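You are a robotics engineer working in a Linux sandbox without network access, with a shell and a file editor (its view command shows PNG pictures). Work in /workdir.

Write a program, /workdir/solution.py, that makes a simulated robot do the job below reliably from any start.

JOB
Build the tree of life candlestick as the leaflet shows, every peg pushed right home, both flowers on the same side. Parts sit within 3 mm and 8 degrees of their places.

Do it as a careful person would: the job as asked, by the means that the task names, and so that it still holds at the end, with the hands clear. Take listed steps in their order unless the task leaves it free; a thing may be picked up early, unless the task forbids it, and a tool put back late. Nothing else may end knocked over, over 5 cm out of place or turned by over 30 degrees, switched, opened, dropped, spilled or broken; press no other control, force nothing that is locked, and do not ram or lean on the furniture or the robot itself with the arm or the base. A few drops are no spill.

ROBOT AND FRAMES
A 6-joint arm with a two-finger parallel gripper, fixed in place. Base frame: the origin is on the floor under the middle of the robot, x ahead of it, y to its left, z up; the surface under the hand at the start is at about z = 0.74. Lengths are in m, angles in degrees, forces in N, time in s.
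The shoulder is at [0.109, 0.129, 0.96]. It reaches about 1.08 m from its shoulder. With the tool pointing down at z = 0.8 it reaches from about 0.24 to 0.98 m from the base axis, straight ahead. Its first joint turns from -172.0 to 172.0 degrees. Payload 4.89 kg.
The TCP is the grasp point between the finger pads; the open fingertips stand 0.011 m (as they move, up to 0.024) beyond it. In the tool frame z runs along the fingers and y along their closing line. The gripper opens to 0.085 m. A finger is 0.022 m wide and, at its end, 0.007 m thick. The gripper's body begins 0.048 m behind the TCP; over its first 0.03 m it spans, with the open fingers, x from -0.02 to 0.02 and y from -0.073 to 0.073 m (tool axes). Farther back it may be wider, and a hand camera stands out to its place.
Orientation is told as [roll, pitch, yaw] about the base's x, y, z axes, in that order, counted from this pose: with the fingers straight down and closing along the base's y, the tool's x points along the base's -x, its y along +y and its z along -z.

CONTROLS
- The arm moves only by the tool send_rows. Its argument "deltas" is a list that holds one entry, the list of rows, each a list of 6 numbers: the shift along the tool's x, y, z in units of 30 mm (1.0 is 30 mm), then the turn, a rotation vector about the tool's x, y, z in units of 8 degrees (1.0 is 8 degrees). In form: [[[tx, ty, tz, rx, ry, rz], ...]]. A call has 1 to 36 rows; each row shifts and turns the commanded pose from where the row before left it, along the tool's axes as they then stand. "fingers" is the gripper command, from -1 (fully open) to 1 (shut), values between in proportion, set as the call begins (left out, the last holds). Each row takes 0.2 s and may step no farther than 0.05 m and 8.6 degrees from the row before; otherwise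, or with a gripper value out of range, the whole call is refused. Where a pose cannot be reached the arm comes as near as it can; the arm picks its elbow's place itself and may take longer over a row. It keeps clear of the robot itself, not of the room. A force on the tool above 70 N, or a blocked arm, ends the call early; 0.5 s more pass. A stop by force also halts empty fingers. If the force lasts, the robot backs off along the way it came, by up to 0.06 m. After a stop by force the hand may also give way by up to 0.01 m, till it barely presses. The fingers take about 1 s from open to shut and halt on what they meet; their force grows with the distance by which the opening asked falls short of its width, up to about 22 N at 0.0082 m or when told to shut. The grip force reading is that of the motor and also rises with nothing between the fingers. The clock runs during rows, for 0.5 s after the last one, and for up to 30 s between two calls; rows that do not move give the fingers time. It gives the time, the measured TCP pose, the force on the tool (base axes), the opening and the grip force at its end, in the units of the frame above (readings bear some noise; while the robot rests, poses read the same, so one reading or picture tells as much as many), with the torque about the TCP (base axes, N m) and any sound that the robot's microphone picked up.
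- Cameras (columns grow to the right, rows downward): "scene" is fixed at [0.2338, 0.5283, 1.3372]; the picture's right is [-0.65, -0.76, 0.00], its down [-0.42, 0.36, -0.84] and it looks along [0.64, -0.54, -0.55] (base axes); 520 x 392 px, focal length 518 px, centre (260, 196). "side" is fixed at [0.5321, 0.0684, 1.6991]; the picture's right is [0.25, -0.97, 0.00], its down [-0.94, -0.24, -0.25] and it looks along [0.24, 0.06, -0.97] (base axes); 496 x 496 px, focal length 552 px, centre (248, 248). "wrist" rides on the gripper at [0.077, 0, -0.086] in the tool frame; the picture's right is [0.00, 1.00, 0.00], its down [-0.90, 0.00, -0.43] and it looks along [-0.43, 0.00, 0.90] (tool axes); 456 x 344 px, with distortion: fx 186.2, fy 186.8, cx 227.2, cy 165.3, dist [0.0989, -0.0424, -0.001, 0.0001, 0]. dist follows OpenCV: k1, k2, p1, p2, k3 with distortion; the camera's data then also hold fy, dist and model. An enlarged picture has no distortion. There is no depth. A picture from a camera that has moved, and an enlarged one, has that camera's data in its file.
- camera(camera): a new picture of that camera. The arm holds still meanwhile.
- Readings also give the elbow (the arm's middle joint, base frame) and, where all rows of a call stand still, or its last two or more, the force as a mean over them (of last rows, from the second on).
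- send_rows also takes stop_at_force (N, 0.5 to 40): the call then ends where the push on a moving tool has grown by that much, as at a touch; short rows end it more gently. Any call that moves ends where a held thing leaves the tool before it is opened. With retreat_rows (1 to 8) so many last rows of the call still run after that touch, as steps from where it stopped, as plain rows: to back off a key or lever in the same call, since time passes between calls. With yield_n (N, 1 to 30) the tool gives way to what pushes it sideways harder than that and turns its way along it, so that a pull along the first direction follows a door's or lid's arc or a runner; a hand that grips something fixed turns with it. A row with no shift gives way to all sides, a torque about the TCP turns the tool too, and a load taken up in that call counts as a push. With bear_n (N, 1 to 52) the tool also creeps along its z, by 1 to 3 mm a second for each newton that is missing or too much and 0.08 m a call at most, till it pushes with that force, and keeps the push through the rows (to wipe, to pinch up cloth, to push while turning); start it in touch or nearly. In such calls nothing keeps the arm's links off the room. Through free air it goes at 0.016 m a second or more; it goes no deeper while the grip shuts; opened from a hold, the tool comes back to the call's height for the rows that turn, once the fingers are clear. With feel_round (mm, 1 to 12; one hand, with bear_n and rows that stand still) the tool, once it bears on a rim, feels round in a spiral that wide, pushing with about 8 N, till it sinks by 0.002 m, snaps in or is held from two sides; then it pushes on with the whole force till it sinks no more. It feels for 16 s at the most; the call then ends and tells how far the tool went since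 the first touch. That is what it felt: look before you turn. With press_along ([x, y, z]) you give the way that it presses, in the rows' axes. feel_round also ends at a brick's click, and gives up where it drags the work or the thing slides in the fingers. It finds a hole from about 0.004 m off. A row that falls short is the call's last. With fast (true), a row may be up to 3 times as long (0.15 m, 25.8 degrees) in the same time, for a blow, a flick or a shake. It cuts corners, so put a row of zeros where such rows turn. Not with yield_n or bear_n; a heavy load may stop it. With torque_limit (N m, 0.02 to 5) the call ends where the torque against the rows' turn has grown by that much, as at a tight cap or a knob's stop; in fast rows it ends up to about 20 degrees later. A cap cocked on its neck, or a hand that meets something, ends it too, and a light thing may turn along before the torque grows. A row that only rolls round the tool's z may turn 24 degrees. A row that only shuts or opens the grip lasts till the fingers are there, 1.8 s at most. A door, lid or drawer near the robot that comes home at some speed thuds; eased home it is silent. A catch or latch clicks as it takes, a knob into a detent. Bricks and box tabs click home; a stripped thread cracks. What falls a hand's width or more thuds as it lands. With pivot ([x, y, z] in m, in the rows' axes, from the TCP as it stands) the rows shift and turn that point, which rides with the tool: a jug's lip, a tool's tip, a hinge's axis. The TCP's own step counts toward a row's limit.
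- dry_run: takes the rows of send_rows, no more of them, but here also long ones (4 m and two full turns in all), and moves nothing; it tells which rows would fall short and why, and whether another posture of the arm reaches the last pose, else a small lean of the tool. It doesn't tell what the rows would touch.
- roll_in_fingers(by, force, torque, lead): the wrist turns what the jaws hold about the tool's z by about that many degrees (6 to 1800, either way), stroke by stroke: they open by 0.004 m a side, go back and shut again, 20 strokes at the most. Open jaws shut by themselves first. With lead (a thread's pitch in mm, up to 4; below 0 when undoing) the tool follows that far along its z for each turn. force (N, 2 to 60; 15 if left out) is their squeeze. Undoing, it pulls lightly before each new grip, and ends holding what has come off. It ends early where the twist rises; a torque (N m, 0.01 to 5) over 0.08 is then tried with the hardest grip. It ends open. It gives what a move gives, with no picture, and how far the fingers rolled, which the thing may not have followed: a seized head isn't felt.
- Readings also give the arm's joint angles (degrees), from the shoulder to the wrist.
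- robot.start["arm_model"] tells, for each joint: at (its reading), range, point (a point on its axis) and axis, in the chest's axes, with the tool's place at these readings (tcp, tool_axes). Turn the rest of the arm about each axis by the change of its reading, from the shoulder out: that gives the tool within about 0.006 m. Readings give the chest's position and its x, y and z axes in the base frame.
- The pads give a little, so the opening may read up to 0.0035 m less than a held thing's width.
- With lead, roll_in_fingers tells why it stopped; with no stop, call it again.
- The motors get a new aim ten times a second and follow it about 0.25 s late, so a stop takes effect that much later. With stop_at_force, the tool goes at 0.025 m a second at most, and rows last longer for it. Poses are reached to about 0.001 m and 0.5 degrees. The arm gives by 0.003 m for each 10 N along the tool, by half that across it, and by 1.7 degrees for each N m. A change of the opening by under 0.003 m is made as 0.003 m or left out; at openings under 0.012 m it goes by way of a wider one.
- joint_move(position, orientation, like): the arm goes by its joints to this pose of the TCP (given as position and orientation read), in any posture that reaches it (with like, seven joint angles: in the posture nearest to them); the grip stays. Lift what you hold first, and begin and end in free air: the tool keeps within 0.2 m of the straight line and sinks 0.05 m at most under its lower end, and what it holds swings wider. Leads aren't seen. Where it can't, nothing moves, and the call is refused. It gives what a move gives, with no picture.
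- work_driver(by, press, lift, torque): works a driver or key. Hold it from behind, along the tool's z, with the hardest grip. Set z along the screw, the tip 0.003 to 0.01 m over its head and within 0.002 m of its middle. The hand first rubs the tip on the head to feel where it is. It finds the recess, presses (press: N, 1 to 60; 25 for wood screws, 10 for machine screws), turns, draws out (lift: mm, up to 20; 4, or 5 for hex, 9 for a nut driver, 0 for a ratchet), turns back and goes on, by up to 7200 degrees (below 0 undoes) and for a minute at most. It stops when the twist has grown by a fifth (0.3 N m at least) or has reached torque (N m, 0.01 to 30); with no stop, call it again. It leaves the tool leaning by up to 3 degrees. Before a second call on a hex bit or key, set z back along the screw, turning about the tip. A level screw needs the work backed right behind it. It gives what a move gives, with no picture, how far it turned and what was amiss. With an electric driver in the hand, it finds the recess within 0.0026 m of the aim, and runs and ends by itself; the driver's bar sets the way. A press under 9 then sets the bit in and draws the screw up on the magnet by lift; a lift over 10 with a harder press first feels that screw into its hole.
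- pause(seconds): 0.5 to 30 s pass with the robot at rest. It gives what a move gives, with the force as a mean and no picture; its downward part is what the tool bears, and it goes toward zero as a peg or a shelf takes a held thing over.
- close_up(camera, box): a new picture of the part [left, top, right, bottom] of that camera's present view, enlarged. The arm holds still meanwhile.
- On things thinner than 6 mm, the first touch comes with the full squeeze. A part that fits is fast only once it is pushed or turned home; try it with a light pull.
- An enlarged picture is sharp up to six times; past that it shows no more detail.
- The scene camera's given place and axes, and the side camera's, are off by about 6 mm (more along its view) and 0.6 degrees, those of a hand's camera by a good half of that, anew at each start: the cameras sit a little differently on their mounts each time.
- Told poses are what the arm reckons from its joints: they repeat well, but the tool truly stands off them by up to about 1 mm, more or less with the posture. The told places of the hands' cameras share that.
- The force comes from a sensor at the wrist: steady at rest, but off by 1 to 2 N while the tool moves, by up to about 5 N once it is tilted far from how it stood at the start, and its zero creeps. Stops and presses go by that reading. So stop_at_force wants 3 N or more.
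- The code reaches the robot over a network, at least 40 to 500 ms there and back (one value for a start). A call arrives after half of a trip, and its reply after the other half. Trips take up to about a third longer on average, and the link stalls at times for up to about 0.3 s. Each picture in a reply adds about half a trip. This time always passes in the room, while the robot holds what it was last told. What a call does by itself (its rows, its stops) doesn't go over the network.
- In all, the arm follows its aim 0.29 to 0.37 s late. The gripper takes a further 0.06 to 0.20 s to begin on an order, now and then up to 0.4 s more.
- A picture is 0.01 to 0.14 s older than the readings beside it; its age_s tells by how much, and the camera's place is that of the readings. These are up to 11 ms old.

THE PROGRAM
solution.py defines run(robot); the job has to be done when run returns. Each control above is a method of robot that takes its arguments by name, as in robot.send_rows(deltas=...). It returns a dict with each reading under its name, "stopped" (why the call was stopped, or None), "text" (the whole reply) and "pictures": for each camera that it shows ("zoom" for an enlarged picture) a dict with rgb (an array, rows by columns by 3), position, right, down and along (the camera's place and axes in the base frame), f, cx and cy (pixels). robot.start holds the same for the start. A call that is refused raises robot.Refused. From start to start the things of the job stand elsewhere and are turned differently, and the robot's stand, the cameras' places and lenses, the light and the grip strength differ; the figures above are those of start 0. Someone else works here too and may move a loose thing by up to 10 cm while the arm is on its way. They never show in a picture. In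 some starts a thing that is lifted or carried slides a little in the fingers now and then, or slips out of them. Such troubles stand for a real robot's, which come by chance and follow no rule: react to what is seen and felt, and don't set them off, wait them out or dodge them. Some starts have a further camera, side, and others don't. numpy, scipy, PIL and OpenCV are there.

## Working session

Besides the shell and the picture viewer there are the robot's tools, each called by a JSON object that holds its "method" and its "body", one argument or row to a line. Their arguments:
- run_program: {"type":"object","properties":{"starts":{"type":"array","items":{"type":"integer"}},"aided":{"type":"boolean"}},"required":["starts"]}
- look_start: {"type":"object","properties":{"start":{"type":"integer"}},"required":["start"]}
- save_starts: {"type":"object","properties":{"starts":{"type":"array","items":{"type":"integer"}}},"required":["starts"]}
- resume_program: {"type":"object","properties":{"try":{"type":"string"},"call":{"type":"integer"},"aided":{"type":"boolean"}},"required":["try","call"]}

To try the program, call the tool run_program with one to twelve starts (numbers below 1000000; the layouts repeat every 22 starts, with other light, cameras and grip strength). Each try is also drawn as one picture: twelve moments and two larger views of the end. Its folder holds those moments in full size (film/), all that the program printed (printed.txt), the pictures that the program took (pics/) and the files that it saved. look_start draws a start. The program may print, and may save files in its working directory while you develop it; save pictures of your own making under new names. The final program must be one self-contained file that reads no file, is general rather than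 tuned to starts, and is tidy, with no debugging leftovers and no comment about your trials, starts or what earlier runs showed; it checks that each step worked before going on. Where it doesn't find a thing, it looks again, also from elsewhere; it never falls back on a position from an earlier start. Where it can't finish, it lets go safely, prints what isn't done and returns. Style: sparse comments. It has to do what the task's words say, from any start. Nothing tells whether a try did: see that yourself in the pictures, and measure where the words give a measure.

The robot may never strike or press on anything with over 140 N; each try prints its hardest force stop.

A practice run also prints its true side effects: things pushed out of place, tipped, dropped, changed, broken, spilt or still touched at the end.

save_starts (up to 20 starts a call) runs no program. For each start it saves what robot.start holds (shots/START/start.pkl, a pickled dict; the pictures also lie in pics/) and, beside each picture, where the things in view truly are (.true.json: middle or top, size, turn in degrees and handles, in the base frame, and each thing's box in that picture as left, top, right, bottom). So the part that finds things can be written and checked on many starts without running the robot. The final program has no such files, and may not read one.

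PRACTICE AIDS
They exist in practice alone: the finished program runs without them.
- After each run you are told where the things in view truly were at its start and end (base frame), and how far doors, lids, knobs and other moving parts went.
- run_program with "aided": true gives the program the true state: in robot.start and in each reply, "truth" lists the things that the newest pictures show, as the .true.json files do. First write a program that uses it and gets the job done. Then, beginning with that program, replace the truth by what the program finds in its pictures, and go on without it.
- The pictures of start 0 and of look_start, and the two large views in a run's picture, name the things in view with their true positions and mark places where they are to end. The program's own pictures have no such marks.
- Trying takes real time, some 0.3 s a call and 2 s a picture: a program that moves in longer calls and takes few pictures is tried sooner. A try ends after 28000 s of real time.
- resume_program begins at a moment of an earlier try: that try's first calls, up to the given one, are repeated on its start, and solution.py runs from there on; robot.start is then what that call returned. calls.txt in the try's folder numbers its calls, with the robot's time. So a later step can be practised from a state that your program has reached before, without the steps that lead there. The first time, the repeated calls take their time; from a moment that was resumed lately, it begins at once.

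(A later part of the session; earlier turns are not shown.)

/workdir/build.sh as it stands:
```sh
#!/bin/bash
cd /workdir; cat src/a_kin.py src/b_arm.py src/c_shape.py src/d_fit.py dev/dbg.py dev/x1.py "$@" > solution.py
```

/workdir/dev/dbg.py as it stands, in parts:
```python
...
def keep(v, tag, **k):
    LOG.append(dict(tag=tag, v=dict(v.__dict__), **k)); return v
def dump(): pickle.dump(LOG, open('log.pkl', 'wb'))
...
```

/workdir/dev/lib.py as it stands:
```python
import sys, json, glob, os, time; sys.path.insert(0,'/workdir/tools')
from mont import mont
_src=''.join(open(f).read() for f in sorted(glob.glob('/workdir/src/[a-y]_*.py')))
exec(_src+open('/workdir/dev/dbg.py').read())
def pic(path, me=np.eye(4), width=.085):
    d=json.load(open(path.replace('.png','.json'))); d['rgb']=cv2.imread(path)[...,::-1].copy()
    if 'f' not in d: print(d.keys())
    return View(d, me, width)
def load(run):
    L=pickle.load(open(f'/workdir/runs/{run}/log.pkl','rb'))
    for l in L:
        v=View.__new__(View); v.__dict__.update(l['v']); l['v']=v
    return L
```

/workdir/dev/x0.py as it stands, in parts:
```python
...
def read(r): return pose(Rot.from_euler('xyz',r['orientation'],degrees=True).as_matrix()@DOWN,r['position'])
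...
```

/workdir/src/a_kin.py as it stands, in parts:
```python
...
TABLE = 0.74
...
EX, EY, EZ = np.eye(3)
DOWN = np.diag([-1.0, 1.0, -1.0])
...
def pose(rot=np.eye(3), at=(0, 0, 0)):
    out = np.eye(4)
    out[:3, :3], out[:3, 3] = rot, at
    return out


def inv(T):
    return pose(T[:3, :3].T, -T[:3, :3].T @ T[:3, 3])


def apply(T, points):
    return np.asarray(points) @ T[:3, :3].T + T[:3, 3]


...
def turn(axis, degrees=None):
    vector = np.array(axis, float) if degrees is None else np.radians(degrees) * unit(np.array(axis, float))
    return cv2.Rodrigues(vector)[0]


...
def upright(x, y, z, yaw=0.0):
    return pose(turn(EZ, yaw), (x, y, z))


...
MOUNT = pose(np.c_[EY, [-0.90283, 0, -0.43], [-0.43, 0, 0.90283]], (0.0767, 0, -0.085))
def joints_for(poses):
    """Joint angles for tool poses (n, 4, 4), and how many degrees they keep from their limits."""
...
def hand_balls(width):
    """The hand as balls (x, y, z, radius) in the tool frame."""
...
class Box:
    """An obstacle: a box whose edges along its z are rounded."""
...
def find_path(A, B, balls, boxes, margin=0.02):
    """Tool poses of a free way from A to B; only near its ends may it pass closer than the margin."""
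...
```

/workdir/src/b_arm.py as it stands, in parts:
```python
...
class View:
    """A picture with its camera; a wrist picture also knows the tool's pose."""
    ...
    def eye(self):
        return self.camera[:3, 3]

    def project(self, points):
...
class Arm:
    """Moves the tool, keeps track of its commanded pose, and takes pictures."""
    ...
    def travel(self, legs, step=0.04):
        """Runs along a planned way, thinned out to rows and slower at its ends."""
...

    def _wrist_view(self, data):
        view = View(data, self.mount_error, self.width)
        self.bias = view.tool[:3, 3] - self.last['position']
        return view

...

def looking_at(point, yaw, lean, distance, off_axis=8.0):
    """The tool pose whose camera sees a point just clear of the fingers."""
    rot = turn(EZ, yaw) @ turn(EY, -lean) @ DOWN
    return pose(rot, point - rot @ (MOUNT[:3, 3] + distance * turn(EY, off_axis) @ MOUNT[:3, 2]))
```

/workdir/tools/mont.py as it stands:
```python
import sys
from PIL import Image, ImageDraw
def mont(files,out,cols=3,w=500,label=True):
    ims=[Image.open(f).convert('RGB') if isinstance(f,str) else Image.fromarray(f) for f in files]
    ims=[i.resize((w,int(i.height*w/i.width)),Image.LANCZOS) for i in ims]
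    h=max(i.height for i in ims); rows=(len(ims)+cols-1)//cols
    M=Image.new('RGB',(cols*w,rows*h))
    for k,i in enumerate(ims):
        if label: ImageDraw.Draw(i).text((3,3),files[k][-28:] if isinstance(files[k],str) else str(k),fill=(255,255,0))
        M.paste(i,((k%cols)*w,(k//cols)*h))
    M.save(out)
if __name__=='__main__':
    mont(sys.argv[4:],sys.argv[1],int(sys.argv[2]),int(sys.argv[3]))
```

View /workdir/view/a.png

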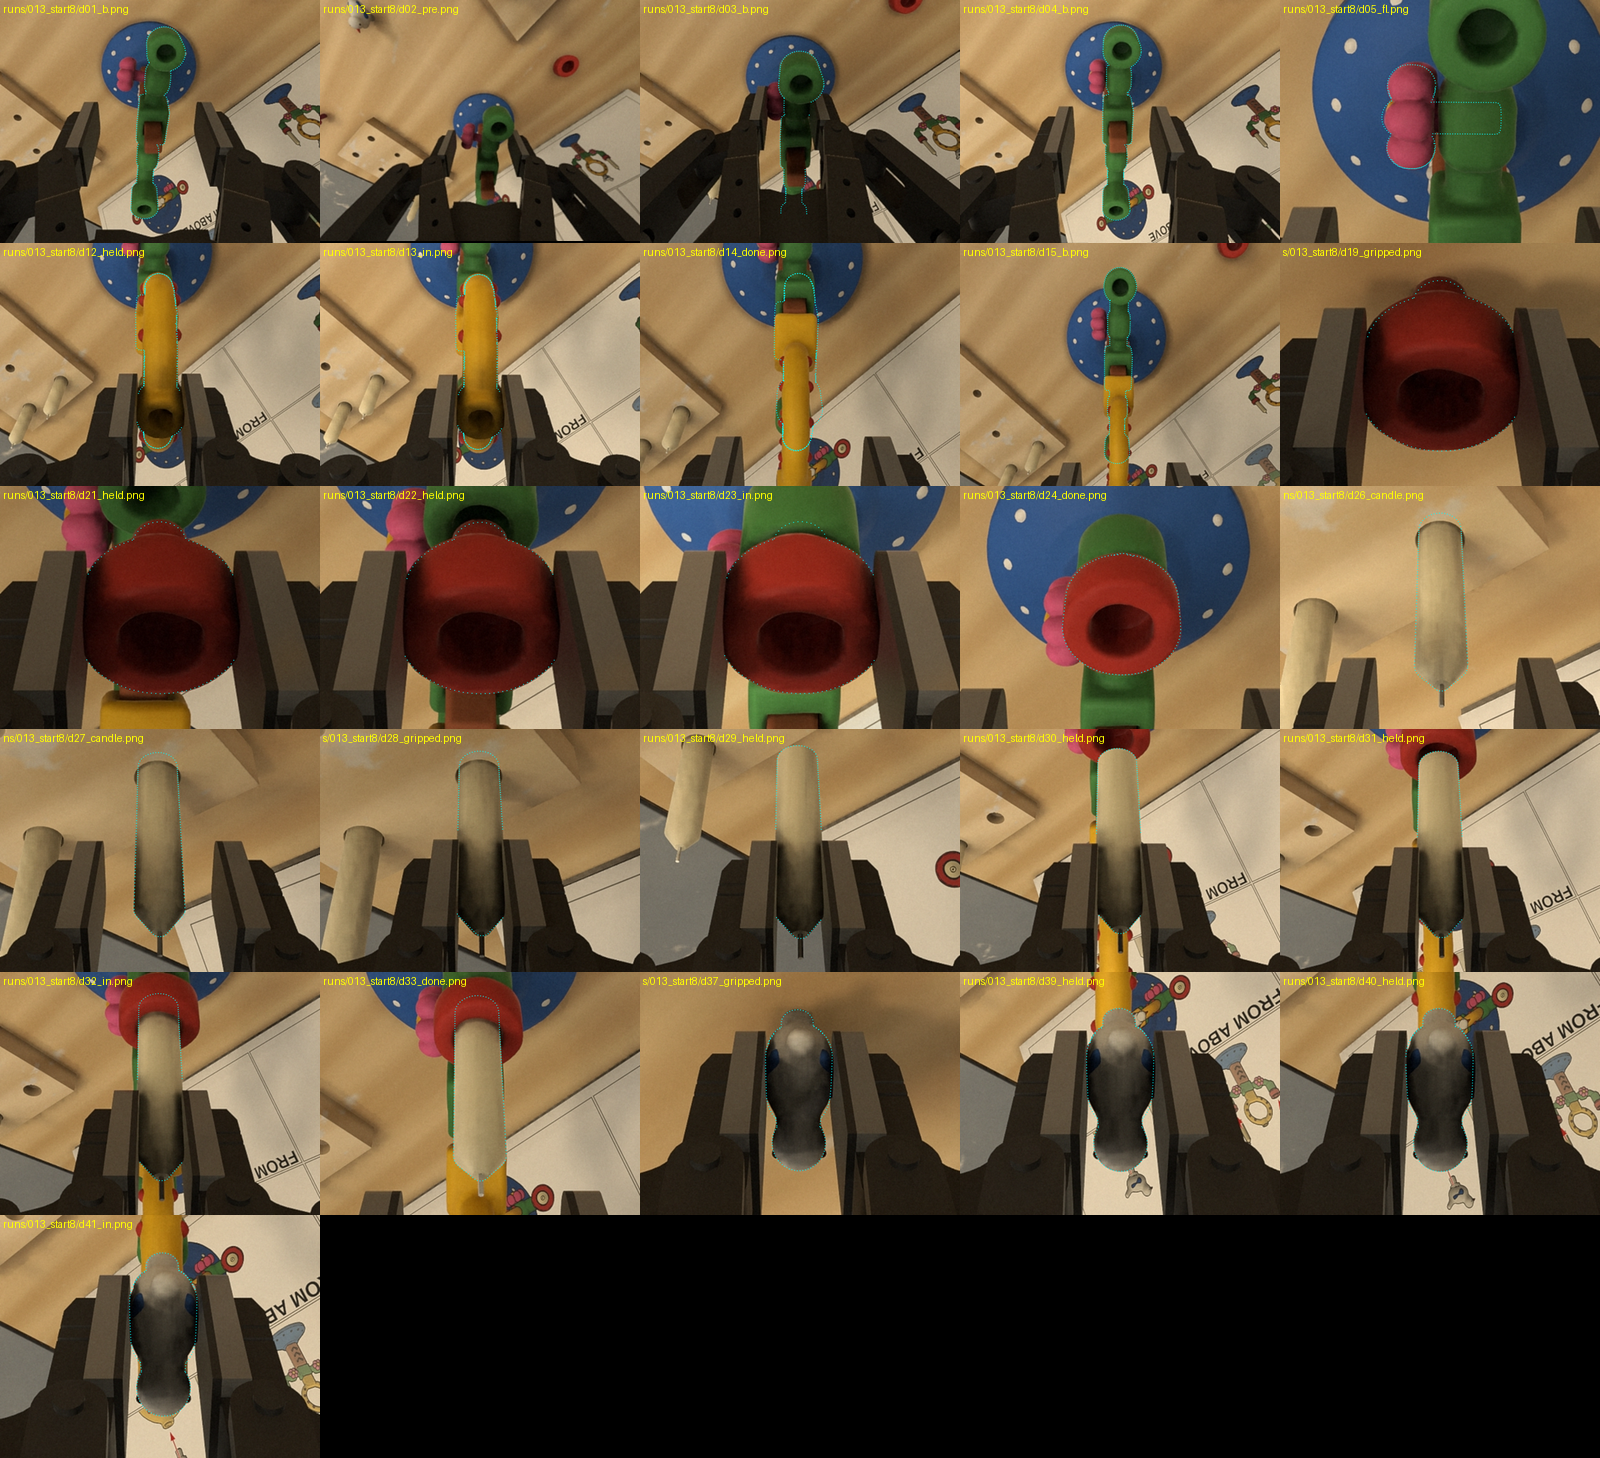

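```bash
cd /workdir && python3 - <<'EOF'
exec(open('/workdir/dev/lib.py').read())
names={}
for s in range(20):
    th={}
    for f in glob.glob(f'shots/{s}/pics/*.true.json')+glob.glob(f'shots/{s}/*.true.json'):
        d=json.load(open(f)); d=d if isinstance(d,list) else d.get('things',d)
        for t in d: th[(t['name'],tuple(t.get('centre',[0])))]=t
    st=pickle.load(open(f'shots/{s}/start.pkl','rb'))
    foot=[t for t in th.values() if 'foot' in t['name']][0]
    out=f"{s} foot {foot['centre'][:2]} {foot['yaw']:.0f} scene {np.round(st['pictures']['scene']['position'],2)}"
    for t in th.values():
        names.setdefault(t['name'],[]).append(t.get('size'))
        if 'candlestick leaflet' in t['name']:
            L=upright(*t['centre'],t['yaw']); out+=f" | {t['centre']} {t['yaw']} foot_in_L {apply(inv(L),foot['centre']).round(2)[:2]}"
            rel=np.array([apply(inv(L),u['centre']) for u in th.values() if u['name'].startswith(('clay t','clay b','clay f','clay w','candle'))and 'leaf' not in u['name']]); out+=f' parts x {rel[:,0].min():.2f}..{rel[:,0].max():.2f} y {rel[:,1].min():.2f}..{rel[:,1].max():.2f}'
    print(out)
for n,v in names.items():
    if len(v)>3 and 'mailer' not in n: print(n,len(v),v[0])
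EOF
```

```text
0 foot [0.895, 0.129] -50 scene [0.23 0.53 1.34]
1 foot [0.803, 0.136] -110 scene [ 0.74 -0.88  1.71]
2 foot [0.731, 0.02] -69 scene [ 0.85 -0.68  1.45]
3 foot [0.707, 0.097] 106 scene [ 0.73 -0.67  1.4 ]
4 foot [0.803, 0.099] -76 scene [ 0.92 -0.57  1.33]
5 foot [0.774, 0.203] -140 scene [ 0.88 -0.55  1.89]
6 foot [0.753, -0.061] -48 scene [ 0.89 -0.68  1.34]
7 foot [0.729, 0.112] 53 scene [0.21 0.25 1.58]
8 foot [0.862, 0.034] -4 scene [ 0.72 -0.97  1.73]
9 foot [0.726, 0.12] -90 scene [0.08 0.16 1.6 ]
10 foot [0.743, -0.07] -38 scene [ 0.69 -0.58  1.55]
11 foot [0.734, 0.071] 173 scene [0.23 0.28 1.56]
12 foot [0.65, 0.041] 71 scene [ 0.87 -0.69  1.84]
13 foot [0.762, 0.049] 159 scene [ 0.87 -0.68  1.33]
14 foot [0.821, 0.12] 126 scene [ 0.88 -0.33  1.57]
15 foot [0.647, -0.05] 86 scene [ 1.15 -0.49  1.42]
16 foot [0.77, 0.119] 133 scene [ 0.77 -0.8   1.71]
17 foot [0.827, 0.015] -50 scene [ 0.93 -0.43  1.57]
18 foot [0.783, 0.177] -121 scene [ 0.91 -0.43  1.58]
19 foot [0.913, 0.176] 143 scene [ 0.94 -0.53  1.56]
candlestick foot 20 [0.108, 0.108, 0.03]
clay trunk 20 [0.03, 0.02, 0.124]
clay bough 20 [0.154, 0.022, 0.044]
clay wreath 20 [0.076, 0.022, 0.095]
clay bird 20 [0.039, 0.016, 0.037]
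candle socket 40 [0.026, 0.026, 0.027]
candle 40 [0.013, 0.013, 0.062]
clay flower 40 [0.026, 0.026, 0.028]
pegged painting block 10 [0.11, 0.19, 0.032]
incense packet 15 [0.07, 0.044, 0.018]
clay ash dish 11 [0.05, 0.048, 0.017]
drilled painting block 6 [0.1, 0.19, 0.018]
```

```bash
cd /workdir && python3 - <<'EOF'
s=open('src/b_arm.py').read()
a=s.index("    def _wrist_view"); b=s.index("def looking_at")
s=s[:a]+'''    def _seen(self, data):
        view = View(data, self.mount_error, self.width)
        self.bias = view.tool[:3, 3] - self.last['position']
        return view

    def _zoom(self, low, high):
        box = np.r_[low, high].round().astype(int).tolist()
        return self.robot.close_up(camera='wrist', box=box)['pictures']['zoom']

    def picture(self):
        return self._seen(self.robot.camera(camera='wrist')['pictures']['wrist'])

    def close_up(self, points, border=0.15):
        """An enlarged picture that holds the points."""
        lens = View(self.lens, self.mount_error)
        lens.camera = self.at @ MOUNT @ self.mount_error
        pixels = lens.project(points)
        low, high = pixels.min(0), pixels.max(0)
        half = lens.size / 2 * np.clip(((high - low) * (1 + 2 * border) / lens.size).max(), 1 / 6, 1)
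        middle = np.clip((low + high) / 2, half, lens.size - half)
        return self._seen(self._zoom(middle - half, middle + half))

    def panorama(self):
        """One large picture, joined from enlarged ones."""
        size = np.array(self.lens['rgb'].shape[1::-1])
        corners = [size * [x, y] for y in (0, 0.33) for x in (0, 0.32, 0.64)]
        tiles = [self._zoom(corner, corner + 0.36 * size) for corner in corners]
        f = tiles[1]['f']
        lows = np.array([-np.array([t['cx'], t['cy']]) * f / t['f'] for t in tiles])
        highs = lows + [np.array(t['rgb'].shape[1::-1]) * f / t['f'] for t in tiles]
        origin, span = lows.min(0), tuple((highs.max(0) - lows.min(0)).astype(int))
        total = np.zeros((span[1], span[0], 4), np.float32)
        for tile, low in zip(tiles, lows):
            k = f / tile['f']
            warp = np.c_[k * np.eye(2), low - origin + (k - 1) / 2]
            layers = np.dstack([tile['rgb'][..., :3], np.ones(tile['rgb'].shape[:2])]).astype(np.float32)
            total += cv2.warpAffine(layers, warp, span)
        rgb = (total[..., :3] / np.maximum(total[..., 3:], 1e-3)).round().astype(np.uint8)
        return self._seen(dict(tiles[1], rgb=rgb, cx=-origin[0], cy=-origin[1]))


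'''+s[b:]
open('src/b_arm.py','w').write(s)
EOF
cat > dev/e5.py <<'EOF'
def run(robot):
    a=Arm(robot); lid=[Box(pose(at=(0.7,0,0.74)),(1,1,.27))]
    for k,(pt,yaw,lean,d) in enumerate([((.72,.12,TABLE),-20,-4,.55),((.76,-.10,TABLE),20,-4,.55),((.86,.05,TABLE),0,-14,.48)]):
        T=looking_at(np.array(pt),yaw,lean,d,off_axis=13)
        legs=find_path(a.aim,T,hand_balls(.085),[]); a.travel(legs)
        keep(a.panorama(),'pan'); keep(a.picture(),'wide')
    dump()
EOF
python3 - <<'EOF'
exec(open('/workdir/dev/lib.py').read())
for k,(pt,yaw,lean,d) in enumerate([((.72,.12,TABLE),-20,-4,.55),((.76,-.10,TABLE),20,-4,.55),((.86,.05,TABLE),0,-14,.48)]):
    T=looking_at(np.array(pt),yaw,lean,d,off_axis=13); print(T[:3,3],(T@MOUNT)[:3,3],(T@MOUNT)[:3,2],joints_for(T[None]))
EOF
```

```text
[0.7102 0.1236 1.1939] [0.6439 0.1477 1.284 ] [ 0.3439 -0.1252 -0.9306] (array([[-1.398 , 25.6346, 49.7795, 71.6225, 88.725 , 18.5598]]), array([32.7795]))
[ 0.7502 -0.1036  1.1939] [ 0.6839 -0.1277  1.284 ] [ 0.3439  0.1252 -0.9306] (array([[-18.7198,  32.3938,  39.4953,  68.7663,  92.5008, -38.6516]]), array([22.4953]))
[0.9267 0.05   1.1188] [0.8728 0.05   1.2198] [ 0.1988  0.     -0.98  ] (array([[-5.2218, 63.    ,  0.    , 49.0558, 91.2616, -5.0675]]), array([-17.]))
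```

```bash
cd /workdir && cat > dev/e5.py <<'EOF'
def run(robot):
    a=Arm(robot)
    for at,yaw,lean in [((.66,.20,1.17),-25,-3),((.69,-.14,1.17),25,-3),((.81,.03,1.08),0,0)]:
        T=pose(turn(EZ,yaw)@turn(EY,-lean)@DOWN,at)
        legs=find_path(a.aim,T,hand_balls(.085),[]); a.travel(legs)
        keep(a.panorama(),'pan'); keep(a.picture(),'wide')
    dump()
EOF
./build.sh dev/e5.py
```

```text
(no output)
```

{"method": "run_program", "body": {
  "starts": [0,2,5,7,11,12,14,15,17,19],
  "aided": true
}}

```text
start 0: the program ran to its end; ended at 19 s after 24 calls; force stops 0; side effects: none; picture: runs/014_start0/film.png
truly, at the start (base frame, m): candlestick foot middle [0.895, 0.129, 0.755], turned -50.0 degrees; clay trunk middle [0.518, 0.148, 0.802], turned 68.0 degrees; clay bough middle [0.656, 0.247, 0.784], turned 49.0 degrees; clay wreath middle [0.727, 0.24, 0.809], turned 49.0 degrees; clay bird middle [0.712, 0.066, 0.758], turned -152.0 degrees; candle socket middle [0.74, -0.085, 0.753], turned -97.0 degrees; candle middle [0.98, 0.063, 0.78], turned -40.0 degrees; clay flower middle [0.85, 0.045, 0.754], turned -134.0 degrees; candle socket middle [0.765, -0.014, 0.753], turned 61.0 degrees; candle middle [1.02, 0.03, 0.78], turned -40.0 degrees; clay flower middle [0.786, -0.127, 0.754], turned 58.0 degrees; pegged painting block middle [0.678, 0.227, 0.756], turned -41.0 degrees
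truly, at the end (base frame, m): candlestick foot middle [0.895, 0.129, 0.755], turned -50.0 degrees; clay trunk middle [0.518, 0.148, 0.802], turned 68.0 degrees; clay bough middle [0.656, 0.247, 0.784], turned 49.0 degrees; clay wreath middle [0.727, 0.24, 0.809], turned 49.0 degrees; clay bird middle [0.712, 0.066, 0.758], turned -152.0 degrees; candle socket middle [0.74, -0.085, 0.753], turned -97.0 degrees; candle middle [0.98, 0.063, 0.78], turned -40.0 degrees; clay flower middle [0.85, 0.045, 0.754], turned -134.0 degrees; candle socket middle [0.765, -0.014, 0.753], turned 61.0 degrees; candle middle [1.02, 0.03, 0.78], turned -40.0 degrees; clay flower middle [0.786, -0.127, 0.754], turned 58.0 degrees; drilled painting block middle [0.954, -0.009, 0.749], turned -40.0 degrees; pegged painting block middle [0.678, 0.227, 0.756], turned -41.0 degrees; candlestick leaflet middle [1.009, 0.319, 0.873], turned -52.0 degrees

start 2: the program ran to its end; ended at 12 s after 24 calls; force stops 0; side effects: none; picture: runs/014_start2/film.png
truly, at the start (base frame, m): candlestick foot middle [0.731, 0.02, 0.755], turned -69.0 degrees; clay trunk middle [0.679, -0.172, 0.802], turned 20.0 degrees; clay bough middle [0.578, 0.112, 0.784], turned 46.0 degrees; clay wreath middle [0.649, 0.102, 0.809], turned 46.0 degrees; clay bird middle [1.004, -0.082, 0.758], turned -131.0 degrees; candle socket middle [0.744, -0.244, 0.753], turned 151.0 degrees; candle middle [0.909, -0.065, 0.78], turned -45.0 degrees; clay flower middle [0.874, -0.027, 0.754], turned 169.0 degrees; candle socket middle [0.622, -0.088, 0.753], turned 11.0 degrees; candle middle [0.946, -0.102, 0.78], turned -45.0 degrees; clay flower middle [0.93, -0.222, 0.754], turned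 145.0 degrees; clay ash dish middle [0.516, 0.226, 0.748], turned -45.0 degrees; brown mailer right inner wall middle [0.392, 0.252, 0.741], turned to 0.0 degrees (shut 90.0, open 0.0); incense packet middle [0.442, 0.152, 0.749], turned 41.0 degrees; brown mailer right wall top middle [0.368, 0.276, 0.741], turned to 0.0 degrees (shut 90.0, open 0.0); brown mailer right outer wall middle [0.343, 0.301, 0.741], turned to -0.0 degrees (shut 90.0, open 0.0)
truly, at the end (base frame, m): candlestick foot middle [0.731, 0.02, 0.755], turned -69.0 degrees; clay trunk middle [0.679, -0.172, 0.802], turned 20.0 degrees; clay bough middle [0.578, 0.112, 0.784], turned 46.0 degrees; clay wreath middle [0.649, 0.102, 0.809], turned 46.0 degrees; clay bird middle [1.004, -0.082, 0.758], turned -131.0 degrees; candle socket middle [0.744, -0.244, 0.753], turned 151.0 degrees; candle middle [0.909, -0.065, 0.78], turned -45.0 degrees; clay flower middle [0.874, -0.027, 0.754], turned 169.0 degrees; candle socket middle [0.622, -0.088, 0.753], turned 11.0 degrees; candle middle [0.946, -0.102, 0.78], turned -45.0 degrees; clay flower middle [0.93, -0.222, 0.754], turned 145.0 degrees; candlestick leaflet middle [0.981, 0.195, 0.873], turned -38.0 degrees; drilled painting block middle [0.877, -0.134, 0.749], turned -45.0 degrees; pegged painting block middle [0.6, 0.091, 0.756], turned -44.0 degrees
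truly, parts that move: brown mailer right inner wall turns from 90 (shut) to 0 (open) degrees: 0 at the start, 0 to 0 on the way, 0 at the end; brown mailer right wall top turns from 90 (shut) to 0 (open) degrees: 0 at the start, 0 to 0 on the way, 0 at the end; brown mailer right outer wall turns from 90 (shut) to 0 (open) degrees: -0 at the start, -0 to -0 on the way, -0 at the end

start 5: the program ran to its end; ended at 11 s after 24 calls; force stops 0; side effects: none; picture: runs/014_start5/film.png
truly, at the start (base frame, m): candlestick foot middle [0.774, 0.203, 0.755], turned -140.0 degrees; clay trunk middle [0.586, 0.348, 0.802], turned -52.0 degrees; clay bough middle [0.567, 0.139, 0.784], turned 61.0 degrees; clay wreath middle [0.638, 0.148, 0.809], turned 61.0 degrees; clay bird middle [0.826, -0.132, 0.758], turned 145.0 degrees; candle socket middle [0.905, 0.109, 0.753], turned 107.0 degrees; candle middle [0.773, 0.008, 0.78], turned -38.0 degrees; clay flower middle [0.692, -0.025, 0.749], turned -136.0 degrees; candle socket middle [0.72, 0.087, 0.753], turned -21.0 degrees; candle middle [0.814, -0.024, 0.78], turned -38.0 degrees; clay flower middle [0.757, -0.098, 0.763], turned -38.0 degrees; clay ash dish middle [0.516, 0.297, 0.748], turned -45.0 degrees; brown mailer right back ear middle [0.394, 0.439, 0.741], turned to 0.0 degrees (shut 90.0, open 0.0); brown mailer right inner wall middle [0.392, 0.322, 0.741], turned to 0.0 degrees (shut 90.0, open 0.0); brown mailer right wall top middle [0.368, 0.347, 0.741], turned to 0.0 degrees (shut 90.0, open 0.0); brown mailer right lid wing middle [0.449, 0.505, 0.741], turned to 0.0 degrees (shut 90.0, open 0.0)
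truly, at the end (base frame, m): candlestick foot middle [0.774, 0.203, 0.755], turned -140.0 degrees; clay trunk middle [0.586, 0.348, 0.802], turned -52.0 degrees; clay bough middle [0.567, 0.139, 0.784], turned 61.0 degrees; clay wreath middle [0.638, 0.148, 0.809], turned 61.0 degrees; clay bird middle [0.826, -0.132, 0.758], turned 145.0 degrees; candle socket middle [0.905, 0.109, 0.753], turned 107.0 degrees; candle middle [0.773, 0.008, 0.78], turned -38.0 degrees; clay flower middle [0.692, -0.025, 0.749], turned -136.0 degrees; candle socket middle [0.72, 0.087, 0.753], turned -21.0 degrees; candle middle [0.814, -0.024, 0.78], turned -38.0 degrees; clay flower middle [0.757, -0.098, 0.763], turned -38.0 degrees; drilled painting block middle [0.75, -0.065, 0.749], turned -38.0 degrees; pegged painting block middle [0.593, 0.125, 0.756], turned -29.0 degrees; candlestick leaflet middle [0.974, 0.31, 0.873], turned -44.0 degrees
truly, parts that move: brown mailer right back ear turns from 90 (shut) to 0 (open) degrees: 0 at the start, 0 to 0 on the way, 0 at the end; brown mailer right inner wall turns from 90 (shut) to 0 (open) degrees: 0 at the start, 0 to 0 on the way, 0 at the end; brown mailer right wall top turns from 90 (shut) to 0 (open) degrees: 0 at the start, 0 to 0 on the way, 0 at the end; brown mailer right lid wing turns from 90 (shut) to 0 (open) degrees: 0 at the start, 0 to 0 on the way, 0 at the end

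start 7: the program ran to its end; ended at 18 s after 24 calls; force stops 0; side effects: none; picture: runs/014_start7/film.png
truly, at the start (base frame, m): candlestick foot middle [0.729, 0.112, 0.755], turned 53.0 degrees; clay trunk middle [0.629, 0.036, 0.802], turned -80.0 degrees; clay bough middle [0.547, 0.194, 0.784], turned 34.0 degrees; clay wreath middle [0.614, 0.17, 0.809], turned 34.0 degrees; clay bird middle [0.624, -0.062, 0.758], turned -98.0 degrees; candle socket middle [0.812, 0.061, 0.753], turned 151.0 degrees; candle middle [0.803, -0.03, 0.78], turned -45.0 degrees; clay flower middle [0.654, -0.234, 0.749], turned 161.0 degrees; candle socket middle [0.678, -0.014, 0.753], turned -133.0 degrees; candle middle [0.84, -0.066, 0.78], turned -45.0 degrees; clay flower middle [0.709, -0.222, 0.754], turned 144.0 degrees; drilled painting block middle [0.771, -0.099, 0.749], turned -45.0 degrees; pegged painting block middle [0.563, 0.169, 0.756], turned -56.0 degrees; incense packet middle [0.336, 0.187, 0.749], turned 41.0 degrees
truly, at the end (base frame, m): candlestick foot middle [0.729, 0.112, 0.755], turned 53.0 degrees; clay trunk middle [0.629, 0.036, 0.802], turned -80.0 degrees; clay bough middle [0.547, 0.194, 0.784], turned 34.0 degrees; clay wreath middle [0.614, 0.17, 0.809], turned 34.0 degrees; clay bird middle [0.624, -0.062, 0.758], turned -98.0 degrees; candle socket middle [0.812, 0.061, 0.753], turned 151.0 degrees; candle middle [0.803, -0.03, 0.78], turned -45.0 degrees; clay flower middle [0.654, -0.234, 0.749], turned 161.0 degrees; candle socket middle [0.678, -0.014, 0.753], turned -133.0 degrees; candle middle [0.84, -0.066, 0.78], turned -45.0 degrees; clay flower middle [0.709, -0.222, 0.754], turned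 144.0 degrees; drilled painting block middle [0.771, -0.099, 0.749], turned -45.0 degrees; candlestick leaflet middle [0.824, 0.32, 0.873], turned -46.0 degrees; pegged painting block middle [0.563, 0.169, 0.756], turned -56.0 degrees

start 11: the program ran to its end; ended at 16 s after 24 calls; force stops 0; side effects: none; picture: runs/014_start11/film.png
truly, at the start (base frame, m): candlestick foot middle [0.734, 0.071, 0.755], turned 173.0 degrees; clay trunk middle [0.627, 0.122, 0.802], turned -144.0 degrees; clay bough middle [0.529, 0.228, 0.784], turned 52.0 degrees; clay wreath middle [0.601, 0.225, 0.809], turned 52.0 degrees; clay bird middle [0.932, 0.07, 0.758], turned 111.0 degrees; candle socket middle [0.557, -0.079, 0.753], turned -120.0 degrees; candle middle [0.839, 0.006, 0.78], turned -45.0 degrees; clay flower middle [0.772, -0.061, 0.763], turned -45.0 degrees; candle socket middle [0.876, -0.097, 0.753], turned 63.0 degrees; candle middle [0.875, -0.031, 0.78], turned -45.0 degrees; clay flower middle [0.706, -0.167, 0.754], turned 158.0 degrees; drilled painting block middle [0.806, -0.064, 0.749], turned -45.0 degrees
truly, at the end (base frame, m): candlestick foot middle [0.734, 0.071, 0.755], turned 173.0 degrees; clay trunk middle [0.627, 0.122, 0.802], turned -144.0 degrees; clay bough middle [0.529, 0.228, 0.784], turned 52.0 degrees; clay wreath middle [0.601, 0.225, 0.809], turned 52.0 degrees; clay bird middle [0.932, 0.07, 0.758], turned 111.0 degrees; candle socket middle [0.557, -0.079, 0.753], turned -120.0 degrees; candle middle [0.839, 0.006, 0.78], turned -45.0 degrees; clay flower middle [0.772, -0.061, 0.763], turned -45.0 degrees; candle socket middle [0.876, -0.097, 0.753], turned 63.0 degrees; candle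 middle [0.875, -0.031, 0.78], turned -45.0 degrees; clay flower middle [0.706, -0.167, 0.754], turned 158.0 degrees; drilled painting block middle [0.806, -0.064, 0.749], turned -45.0 degrees; candlestick leaflet middle [0.876, 0.325, 0.873], turned -44.0 degrees

start 12: the program ran to its end; ended at 22 s after 24 calls; force stops 0; side effects: none; picture: runs/014_start12/film.png
truly, at the start (base frame, m): candlestick foot middle [0.65, 0.041, 0.755], turned 71.0 degrees; clay trunk middle [0.768, 0.21, 0.802], turned -161.0 degrees; clay bough middle [0.506, 0.163, 0.784], turned 55.0 degrees; clay wreath middle [0.578, 0.165, 0.809], turned 55.0 degrees; clay bird middle [0.818, 0.163, 0.758], turned -80.0 degrees; candle socket middle [0.756, 0.139, 0.753], turned 144.0 degrees; candle middle [0.83, 0.011, 0.78], turned -55.0 degrees; clay flower middle [0.675, -0.086, 0.749], turned -143.0 degrees; candle socket middle [0.972, 0.065, 0.753], turned 162.0 degrees; candle middle [0.86, -0.032, 0.78], turned -55.0 degrees; clay flower middle [0.926, -0.045, 0.754], turned 132.0 degrees; pegged painting block middle [0.531, 0.146, 0.756], turned -35.0 degrees; incense packet middle [0.407, 0.258, 0.749], turned 41.0 degrees; drilled painting block middle [0.786, -0.052, 0.749], turned -55.0 degrees
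truly, at the end (base frame, m): candlestick foot middle [0.65, 0.041, 0.755], turned 71.0 degrees; clay trunk middle [0.768, 0.21, 0.802], turned -161.0 degrees; clay bough middle [0.506, 0.163, 0.784], turned 55.0 degrees; clay wreath middle [0.578, 0.165, 0.809], turned 55.0 degrees; clay bird middle [0.818, 0.163, 0.758], turned -80.0 degrees; candle socket middle [0.756, 0.139, 0.753], turned 144.0 degrees; candle middle [0.83, 0.011, 0.78], turned -55.0 degrees; clay flower middle [0.675, -0.086, 0.749], turned -143.0 degrees; candle socket middle [0.972, 0.065, 0.753], turned 162.0 degrees; candle middle [0.86, -0.032, 0.78], turned -55.0 degrees; clay flower middle [0.926, -0.045, 0.754], turned 132.0 degrees; drilled painting block middle [0.786, -0.052, 0.749], turned -55.0 degrees; candlestick leaflet middle [0.912, 0.358, 0.873], turned -46.0 degrees; pegged painting block middle [0.531, 0.146, 0.756], turned -35.0 degrees

start 14: the program ran to its end; ended at 15 s after 24 calls; force stops 0; side effects: none; picture: runs/014_start14/film.png
truly, at the start (base frame, m): candlestick foot middle [0.821, 0.12, 0.755], turned 126.0 degrees; clay trunk middle [0.805, 0.239, 0.802], turned -44.0 degrees; clay bough middle [0.583, 0.195, 0.784], turned 30.0 degrees; clay wreath middle [0.649, 0.166, 0.809], turned 30.0 degrees; clay bird middle [0.964, 0.047, 0.758], turned -162.0 degrees; candle socket middle [0.736, -0.081, 0.753], turned -98.0 degrees; candle middle [0.909, 0.006, 0.78], turned -45.0 degrees; clay flower middle [0.731, 0.026, 0.754], turned -78.0 degrees; candle socket middle [0.692, 0.083, 0.753], turned 15.0 degrees; candle middle [0.946, -0.031, 0.78], turned -45.0 degrees; clay flower middle [0.88, -0.098, 0.763],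 turned -45.0 degrees; clay ash dish middle [0.516, 0.297, 0.748], turned -45.0 degrees; incense packet middle [0.442, 0.223, 0.749], turned 41.0 degrees; brown mailer right inner wall middle [0.392, 0.322, 0.741], turned to 0.0 degrees (shut 90.0, open 0.0); brown mailer right wall top middle [0.368, 0.347, 0.741], turned to 0.0 degrees (shut 90.0, open 0.0); brown mailer right outer wall middle [0.343, 0.371, 0.741], turned to -0.0 degrees (shut 90.0, open 0.0)
truly, at the end (base frame, m): candlestick foot middle [0.821, 0.12, 0.755], turned 126.0 degrees; clay trunk middle [0.805, 0.239, 0.802], turned -44.0 degrees; clay bough middle [0.583, 0.195, 0.784], turned 30.0 degrees; clay wreath middle [0.649, 0.166, 0.809], turned 30.0 degrees; clay bird middle [0.964, 0.047, 0.758], turned -162.0 degrees; candle socket middle [0.736, -0.081, 0.753], turned -98.0 degrees; candle middle [0.909, 0.006, 0.78], turned -45.0 degrees; clay flower middle [0.731, 0.026, 0.754], turned -78.0 degrees; candle socket middle [0.692, 0.083, 0.753], turned 15.0 degrees; candle middle [0.946, -0.031, 0.78], turned -45.0 degrees; clay flower middle [0.88, -0.098, 0.763], turned -45.0 degrees; drilled painting block middle [0.877, -0.064, 0.749], turned -45.0 degrees; candlestick leaflet middle [0.958, 0.282, 0.873], turned -49.0 degrees; pegged painting block middle [0.598, 0.169, 0.756], turned -60.0 degrees
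truly, parts that move: brown mailer right inner wall turns from 90 (shut) to 0 (open) degrees: 0 at the start, 0 to 0 on the way, 0 at the end; brown mailer right wall top turns from 90 (shut) to 0 (open) degrees: 0 at the start, 0 to 0 on the way, 0 at the end; brown mailer right outer wall turns from 90 (shut) to 0 (open) degrees: -0 at the start, -0 to -0 on the way, -0 at the end

start 15: the program ran to its end; ended at 18 s after 24 calls; force stops 0; side effects: none; picture: runs/014_start15/film.png
truly, at the start (base frame, m): candlestick foot middle [0.647, -0.05, 0.755], turned 86.0 degrees; clay trunk middle [0.753, 0.179, 0.802], turned 109.0 degrees; clay bough middle [0.525, 0.12, 0.784], turned 51.0 degrees; clay wreath middle [0.597, 0.117, 0.809], turned 51.0 degrees; clay bird middle [0.845, 0.061, 0.758], turned 96.0 degrees; candle socket middle [0.99, -0.035, 0.753], turned 75.0 degrees; candle middle [0.874, -0.03, 0.78], turned -45.0 degrees; clay flower middle [0.773, -0.203, 0.754], turned -90.0 degrees; candle socket middle [0.781, 0.002, 0.753], turned -9.0 degrees; candle middle [0.911, -0.066, 0.78], turned -45.0 degrees; clay flower middle [0.917, -0.181, 0.753], turned 153.0 degrees; pegged painting block middle [0.548, 0.102, 0.756], turned -39.0 degrees; incense packet middle [0.407, 0.187, 0.749], turned 41.0 degrees; clay ash dish middle [0.481, 0.262, 0.748], turned -45.0 degrees; drilled painting block middle [0.841, -0.099, 0.749], turned -45.0 degrees
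truly, at the end (base frame, m): candlestick foot middle [0.647, -0.05, 0.755], turned 86.0 degrees; clay trunk middle [0.753, 0.179, 0.802], turned 109.0 degrees; clay bough middle [0.525, 0.12, 0.784], turned 51.0 degrees; clay wreath middle [0.597, 0.117, 0.809], turned 51.0 degrees; clay bird middle [0.845, 0.061, 0.758], turned 96.0 degrees; candle socket middle [0.99, -0.035, 0.753], turned 75.0 degrees; candle middle [0.874, -0.03, 0.78], turned -45.0 degrees; clay flower middle [0.773, -0.203, 0.754], turned -90.0 degrees; candle socket middle [0.781, 0.002, 0.753], turned -9.0 degrees; candle middle [0.911, -0.066, 0.78], turned -45.0 degrees; clay flower middle [0.917, -0.181, 0.753], turned 153.0 degrees; candlestick leaflet middle [0.906, 0.254, 0.873], turned -35.0 degrees; drilled painting block middle [0.841, -0.099, 0.749], turned -45.0 degrees; pegged painting block middle [0.548, 0.102, 0.756], turned -39.0 degrees

start 17: the program ran to its end; ended at 13 s after 24 calls; force stops 0; side effects: none; picture: runs/014_start17/film.png
truly, at the start (base frame, m): candlestick foot middle [0.827, 0.015, 0.755], turned -50.0 degrees; clay trunk middle [0.741, -0.067, 0.802], turned 94.0 degrees; clay bough middle [0.698, 0.243, 0.784], turned 28.0 degrees; clay wreath middle [0.762, 0.212, 0.809], turned 28.0 degrees; clay bird middle [0.729, 0.068, 0.758], turned 175.0 degrees; candle socket middle [0.702, -0.133, 0.753], turned -10.0 degrees; candle middle [0.937, -0.034, 0.78], turned -48.0 degrees; clay flower middle [0.781, -0.182, 0.754], turned 54.0 degrees; candle socket middle [0.917, 0.051, 0.753], turned -142.0 degrees; candle middle [0.972, -0.073, 0.78], turned -48.0 degrees; clay flower middle [0.95, -0.15, 0.754],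 turned 121.0 degrees; brown mailer right front ear middle [0.311, 0.284, 0.741], turned to -0.0 degrees (shut 90.0, open 0.0); brown mailer right inner wall middle [0.427, 0.287, 0.741], turned to 0.0 degrees (shut 90.0, open 0.0); brown mailer right wall top middle [0.403, 0.311, 0.741], turned to 0.0 degrees (shut 90.0, open 0.0); brown mailer right outer wall middle [0.378, 0.336, 0.741], turned to -0.0 degrees (shut 90.0, open 0.0); incense packet middle [0.477, 0.187, 0.749], turned 41.0 degrees
truly, at the end (base frame, m): candlestick foot middle [0.827, 0.015, 0.755], turned -50.0 degrees; clay trunk middle [0.741, -0.067, 0.802], turned 94.0 degrees; clay bough middle [0.698, 0.243, 0.784], turned 28.0 degrees; clay wreath middle [0.762, 0.212, 0.809], turned 28.0 degrees; clay bird middle [0.729, 0.068, 0.758], turned 175.0 degrees; candle socket middle [0.702, -0.133, 0.753], turned -10.0 degrees; candle middle [0.937, -0.034, 0.78], turned -48.0 degrees; clay flower middle [0.781, -0.182, 0.754], turned 54.0 degrees; candle socket middle [0.917, 0.051, 0.753], turned -142.0 degrees; candle middle [0.972, -0.073, 0.78], turned -48.0 degrees; clay flower middle [0.95, -0.15, 0.754], turned 121.0 degrees; drilled painting block middle [0.901, -0.102, 0.749], turned -48.0 degrees; pegged painting block middle [0.712, 0.217, 0.756], turned -62.0 degrees; candlestick leaflet middle [1.034, 0.232, 0.873], turned -39.0 degrees
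truly, parts that move: brown mailer right front ear turns from 90 (shut) to 0 (open) degrees: -0 at the start, -0 to -0 on the way, -0 at the end; brown mailer right inner wall turns from 90 (shut) to 0 (open) degrees: 0 at the start, 0 to 0 on the way, 0 at the end; brown mailer right wall top turns from 90 (shut) to 0 (open) degrees: 0 at the start, 0 to 0 on the way, 0 at the end; brown mailer right outer wall turns from 90 (shut) to 0 (open) degrees: -0 at the start, -0 to -0 on the way, -0 at the end

start 19: the program ran to its end; ended at 14 s after 24 calls; force stops 0; side effects: none; picture: runs/014_start19/film.png
truly, at the start (base frame, m): candlestick foot middle [0.913, 0.176, 0.755], turned 143.0 degrees; clay trunk middle [0.776, -0.019, 0.802], turned 150.0 degrees; clay bough middle [0.714, 0.274, 0.784], turned 60.0 degrees; clay wreath middle [0.786, 0.281, 0.809], turned 60.0 degrees; clay bird middle [0.806, 0.02, 0.758], turned -7.0 degrees; candle socket middle [0.871, -0.157, 0.753], turned 19.0 degrees; candle middle [1.015, 0.041, 0.78], turned -45.0 degrees; clay flower middle [0.852, 0.1, 0.754], turned -82.0 degrees; candle socket middle [0.88, -0.013, 0.753], turned -115.0 degrees; candle middle [1.052, 0.004, 0.78], turned -45.0 degrees; clay flower middle [0.84, -0.065, 0.754], turned -6.0 degrees
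truly, at the end (base frame, m): candlestick foot middle [0.913, 0.176, 0.755], turned 143.0 degrees; clay trunk middle [0.776, -0.019, 0.802], turned 150.0 degrees; clay bough middle [0.714, 0.274, 0.784], turned 60.0 degrees; clay wreath middle [0.786, 0.281, 0.809], turned 60.0 degrees; clay bird middle [0.806, 0.02, 0.758], turned -7.0 degrees; candle socket middle [0.871, -0.157, 0.753], turned 19.0 degrees; candle middle [1.015, 0.041, 0.78], turned -45.0 degrees; clay flower middle [0.852, 0.1, 0.754], turned -82.0 degrees; candle socket middle [0.88, -0.013, 0.753], turned -115.0 degrees; candle middle [1.052, 0.004, 0.78], turned -45.0 degrees; clay flower middle [0.84, -0.065, 0.754], turned -6.0 degrees; drilled painting block middle [0.983, -0.028, 0.749], turned -45.0 degrees; pegged painting block middle [0.74, 0.259, 0.756], turned -30.0 degrees
```

```bash
cd /workdir; python3 - <<'EOF'
exec(open('/workdir/dev/lib.py').read())
ims=[]
for s in (0,14,15):
    L=load(f'014_start{s}')
    for k in (0,2,4): cv2.imwrite(f'view/p{s}_{k}.png',L[k]['v'].rgb[...,::-1]); ims.append(f'view/p{s}_{k}.png'); print(L[k]['v'].size,L[k]['v'].f)
mont(ims,'view/a.png',3,640)
EOF
```

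```text
[1279  666] [528.7 528.7]
[1279  666] [528.7 528.7]
[1279  666] [528.7 528.7]
[1279  666] [528.7 528.7]
[1279  666] [528.7 528.7]
[1279  666] [528.7 528.7]
[1279  666] [528.7 528.7]
[1279  666] [528.7 528.7]
[1279  666] [528.7 528.7]
```

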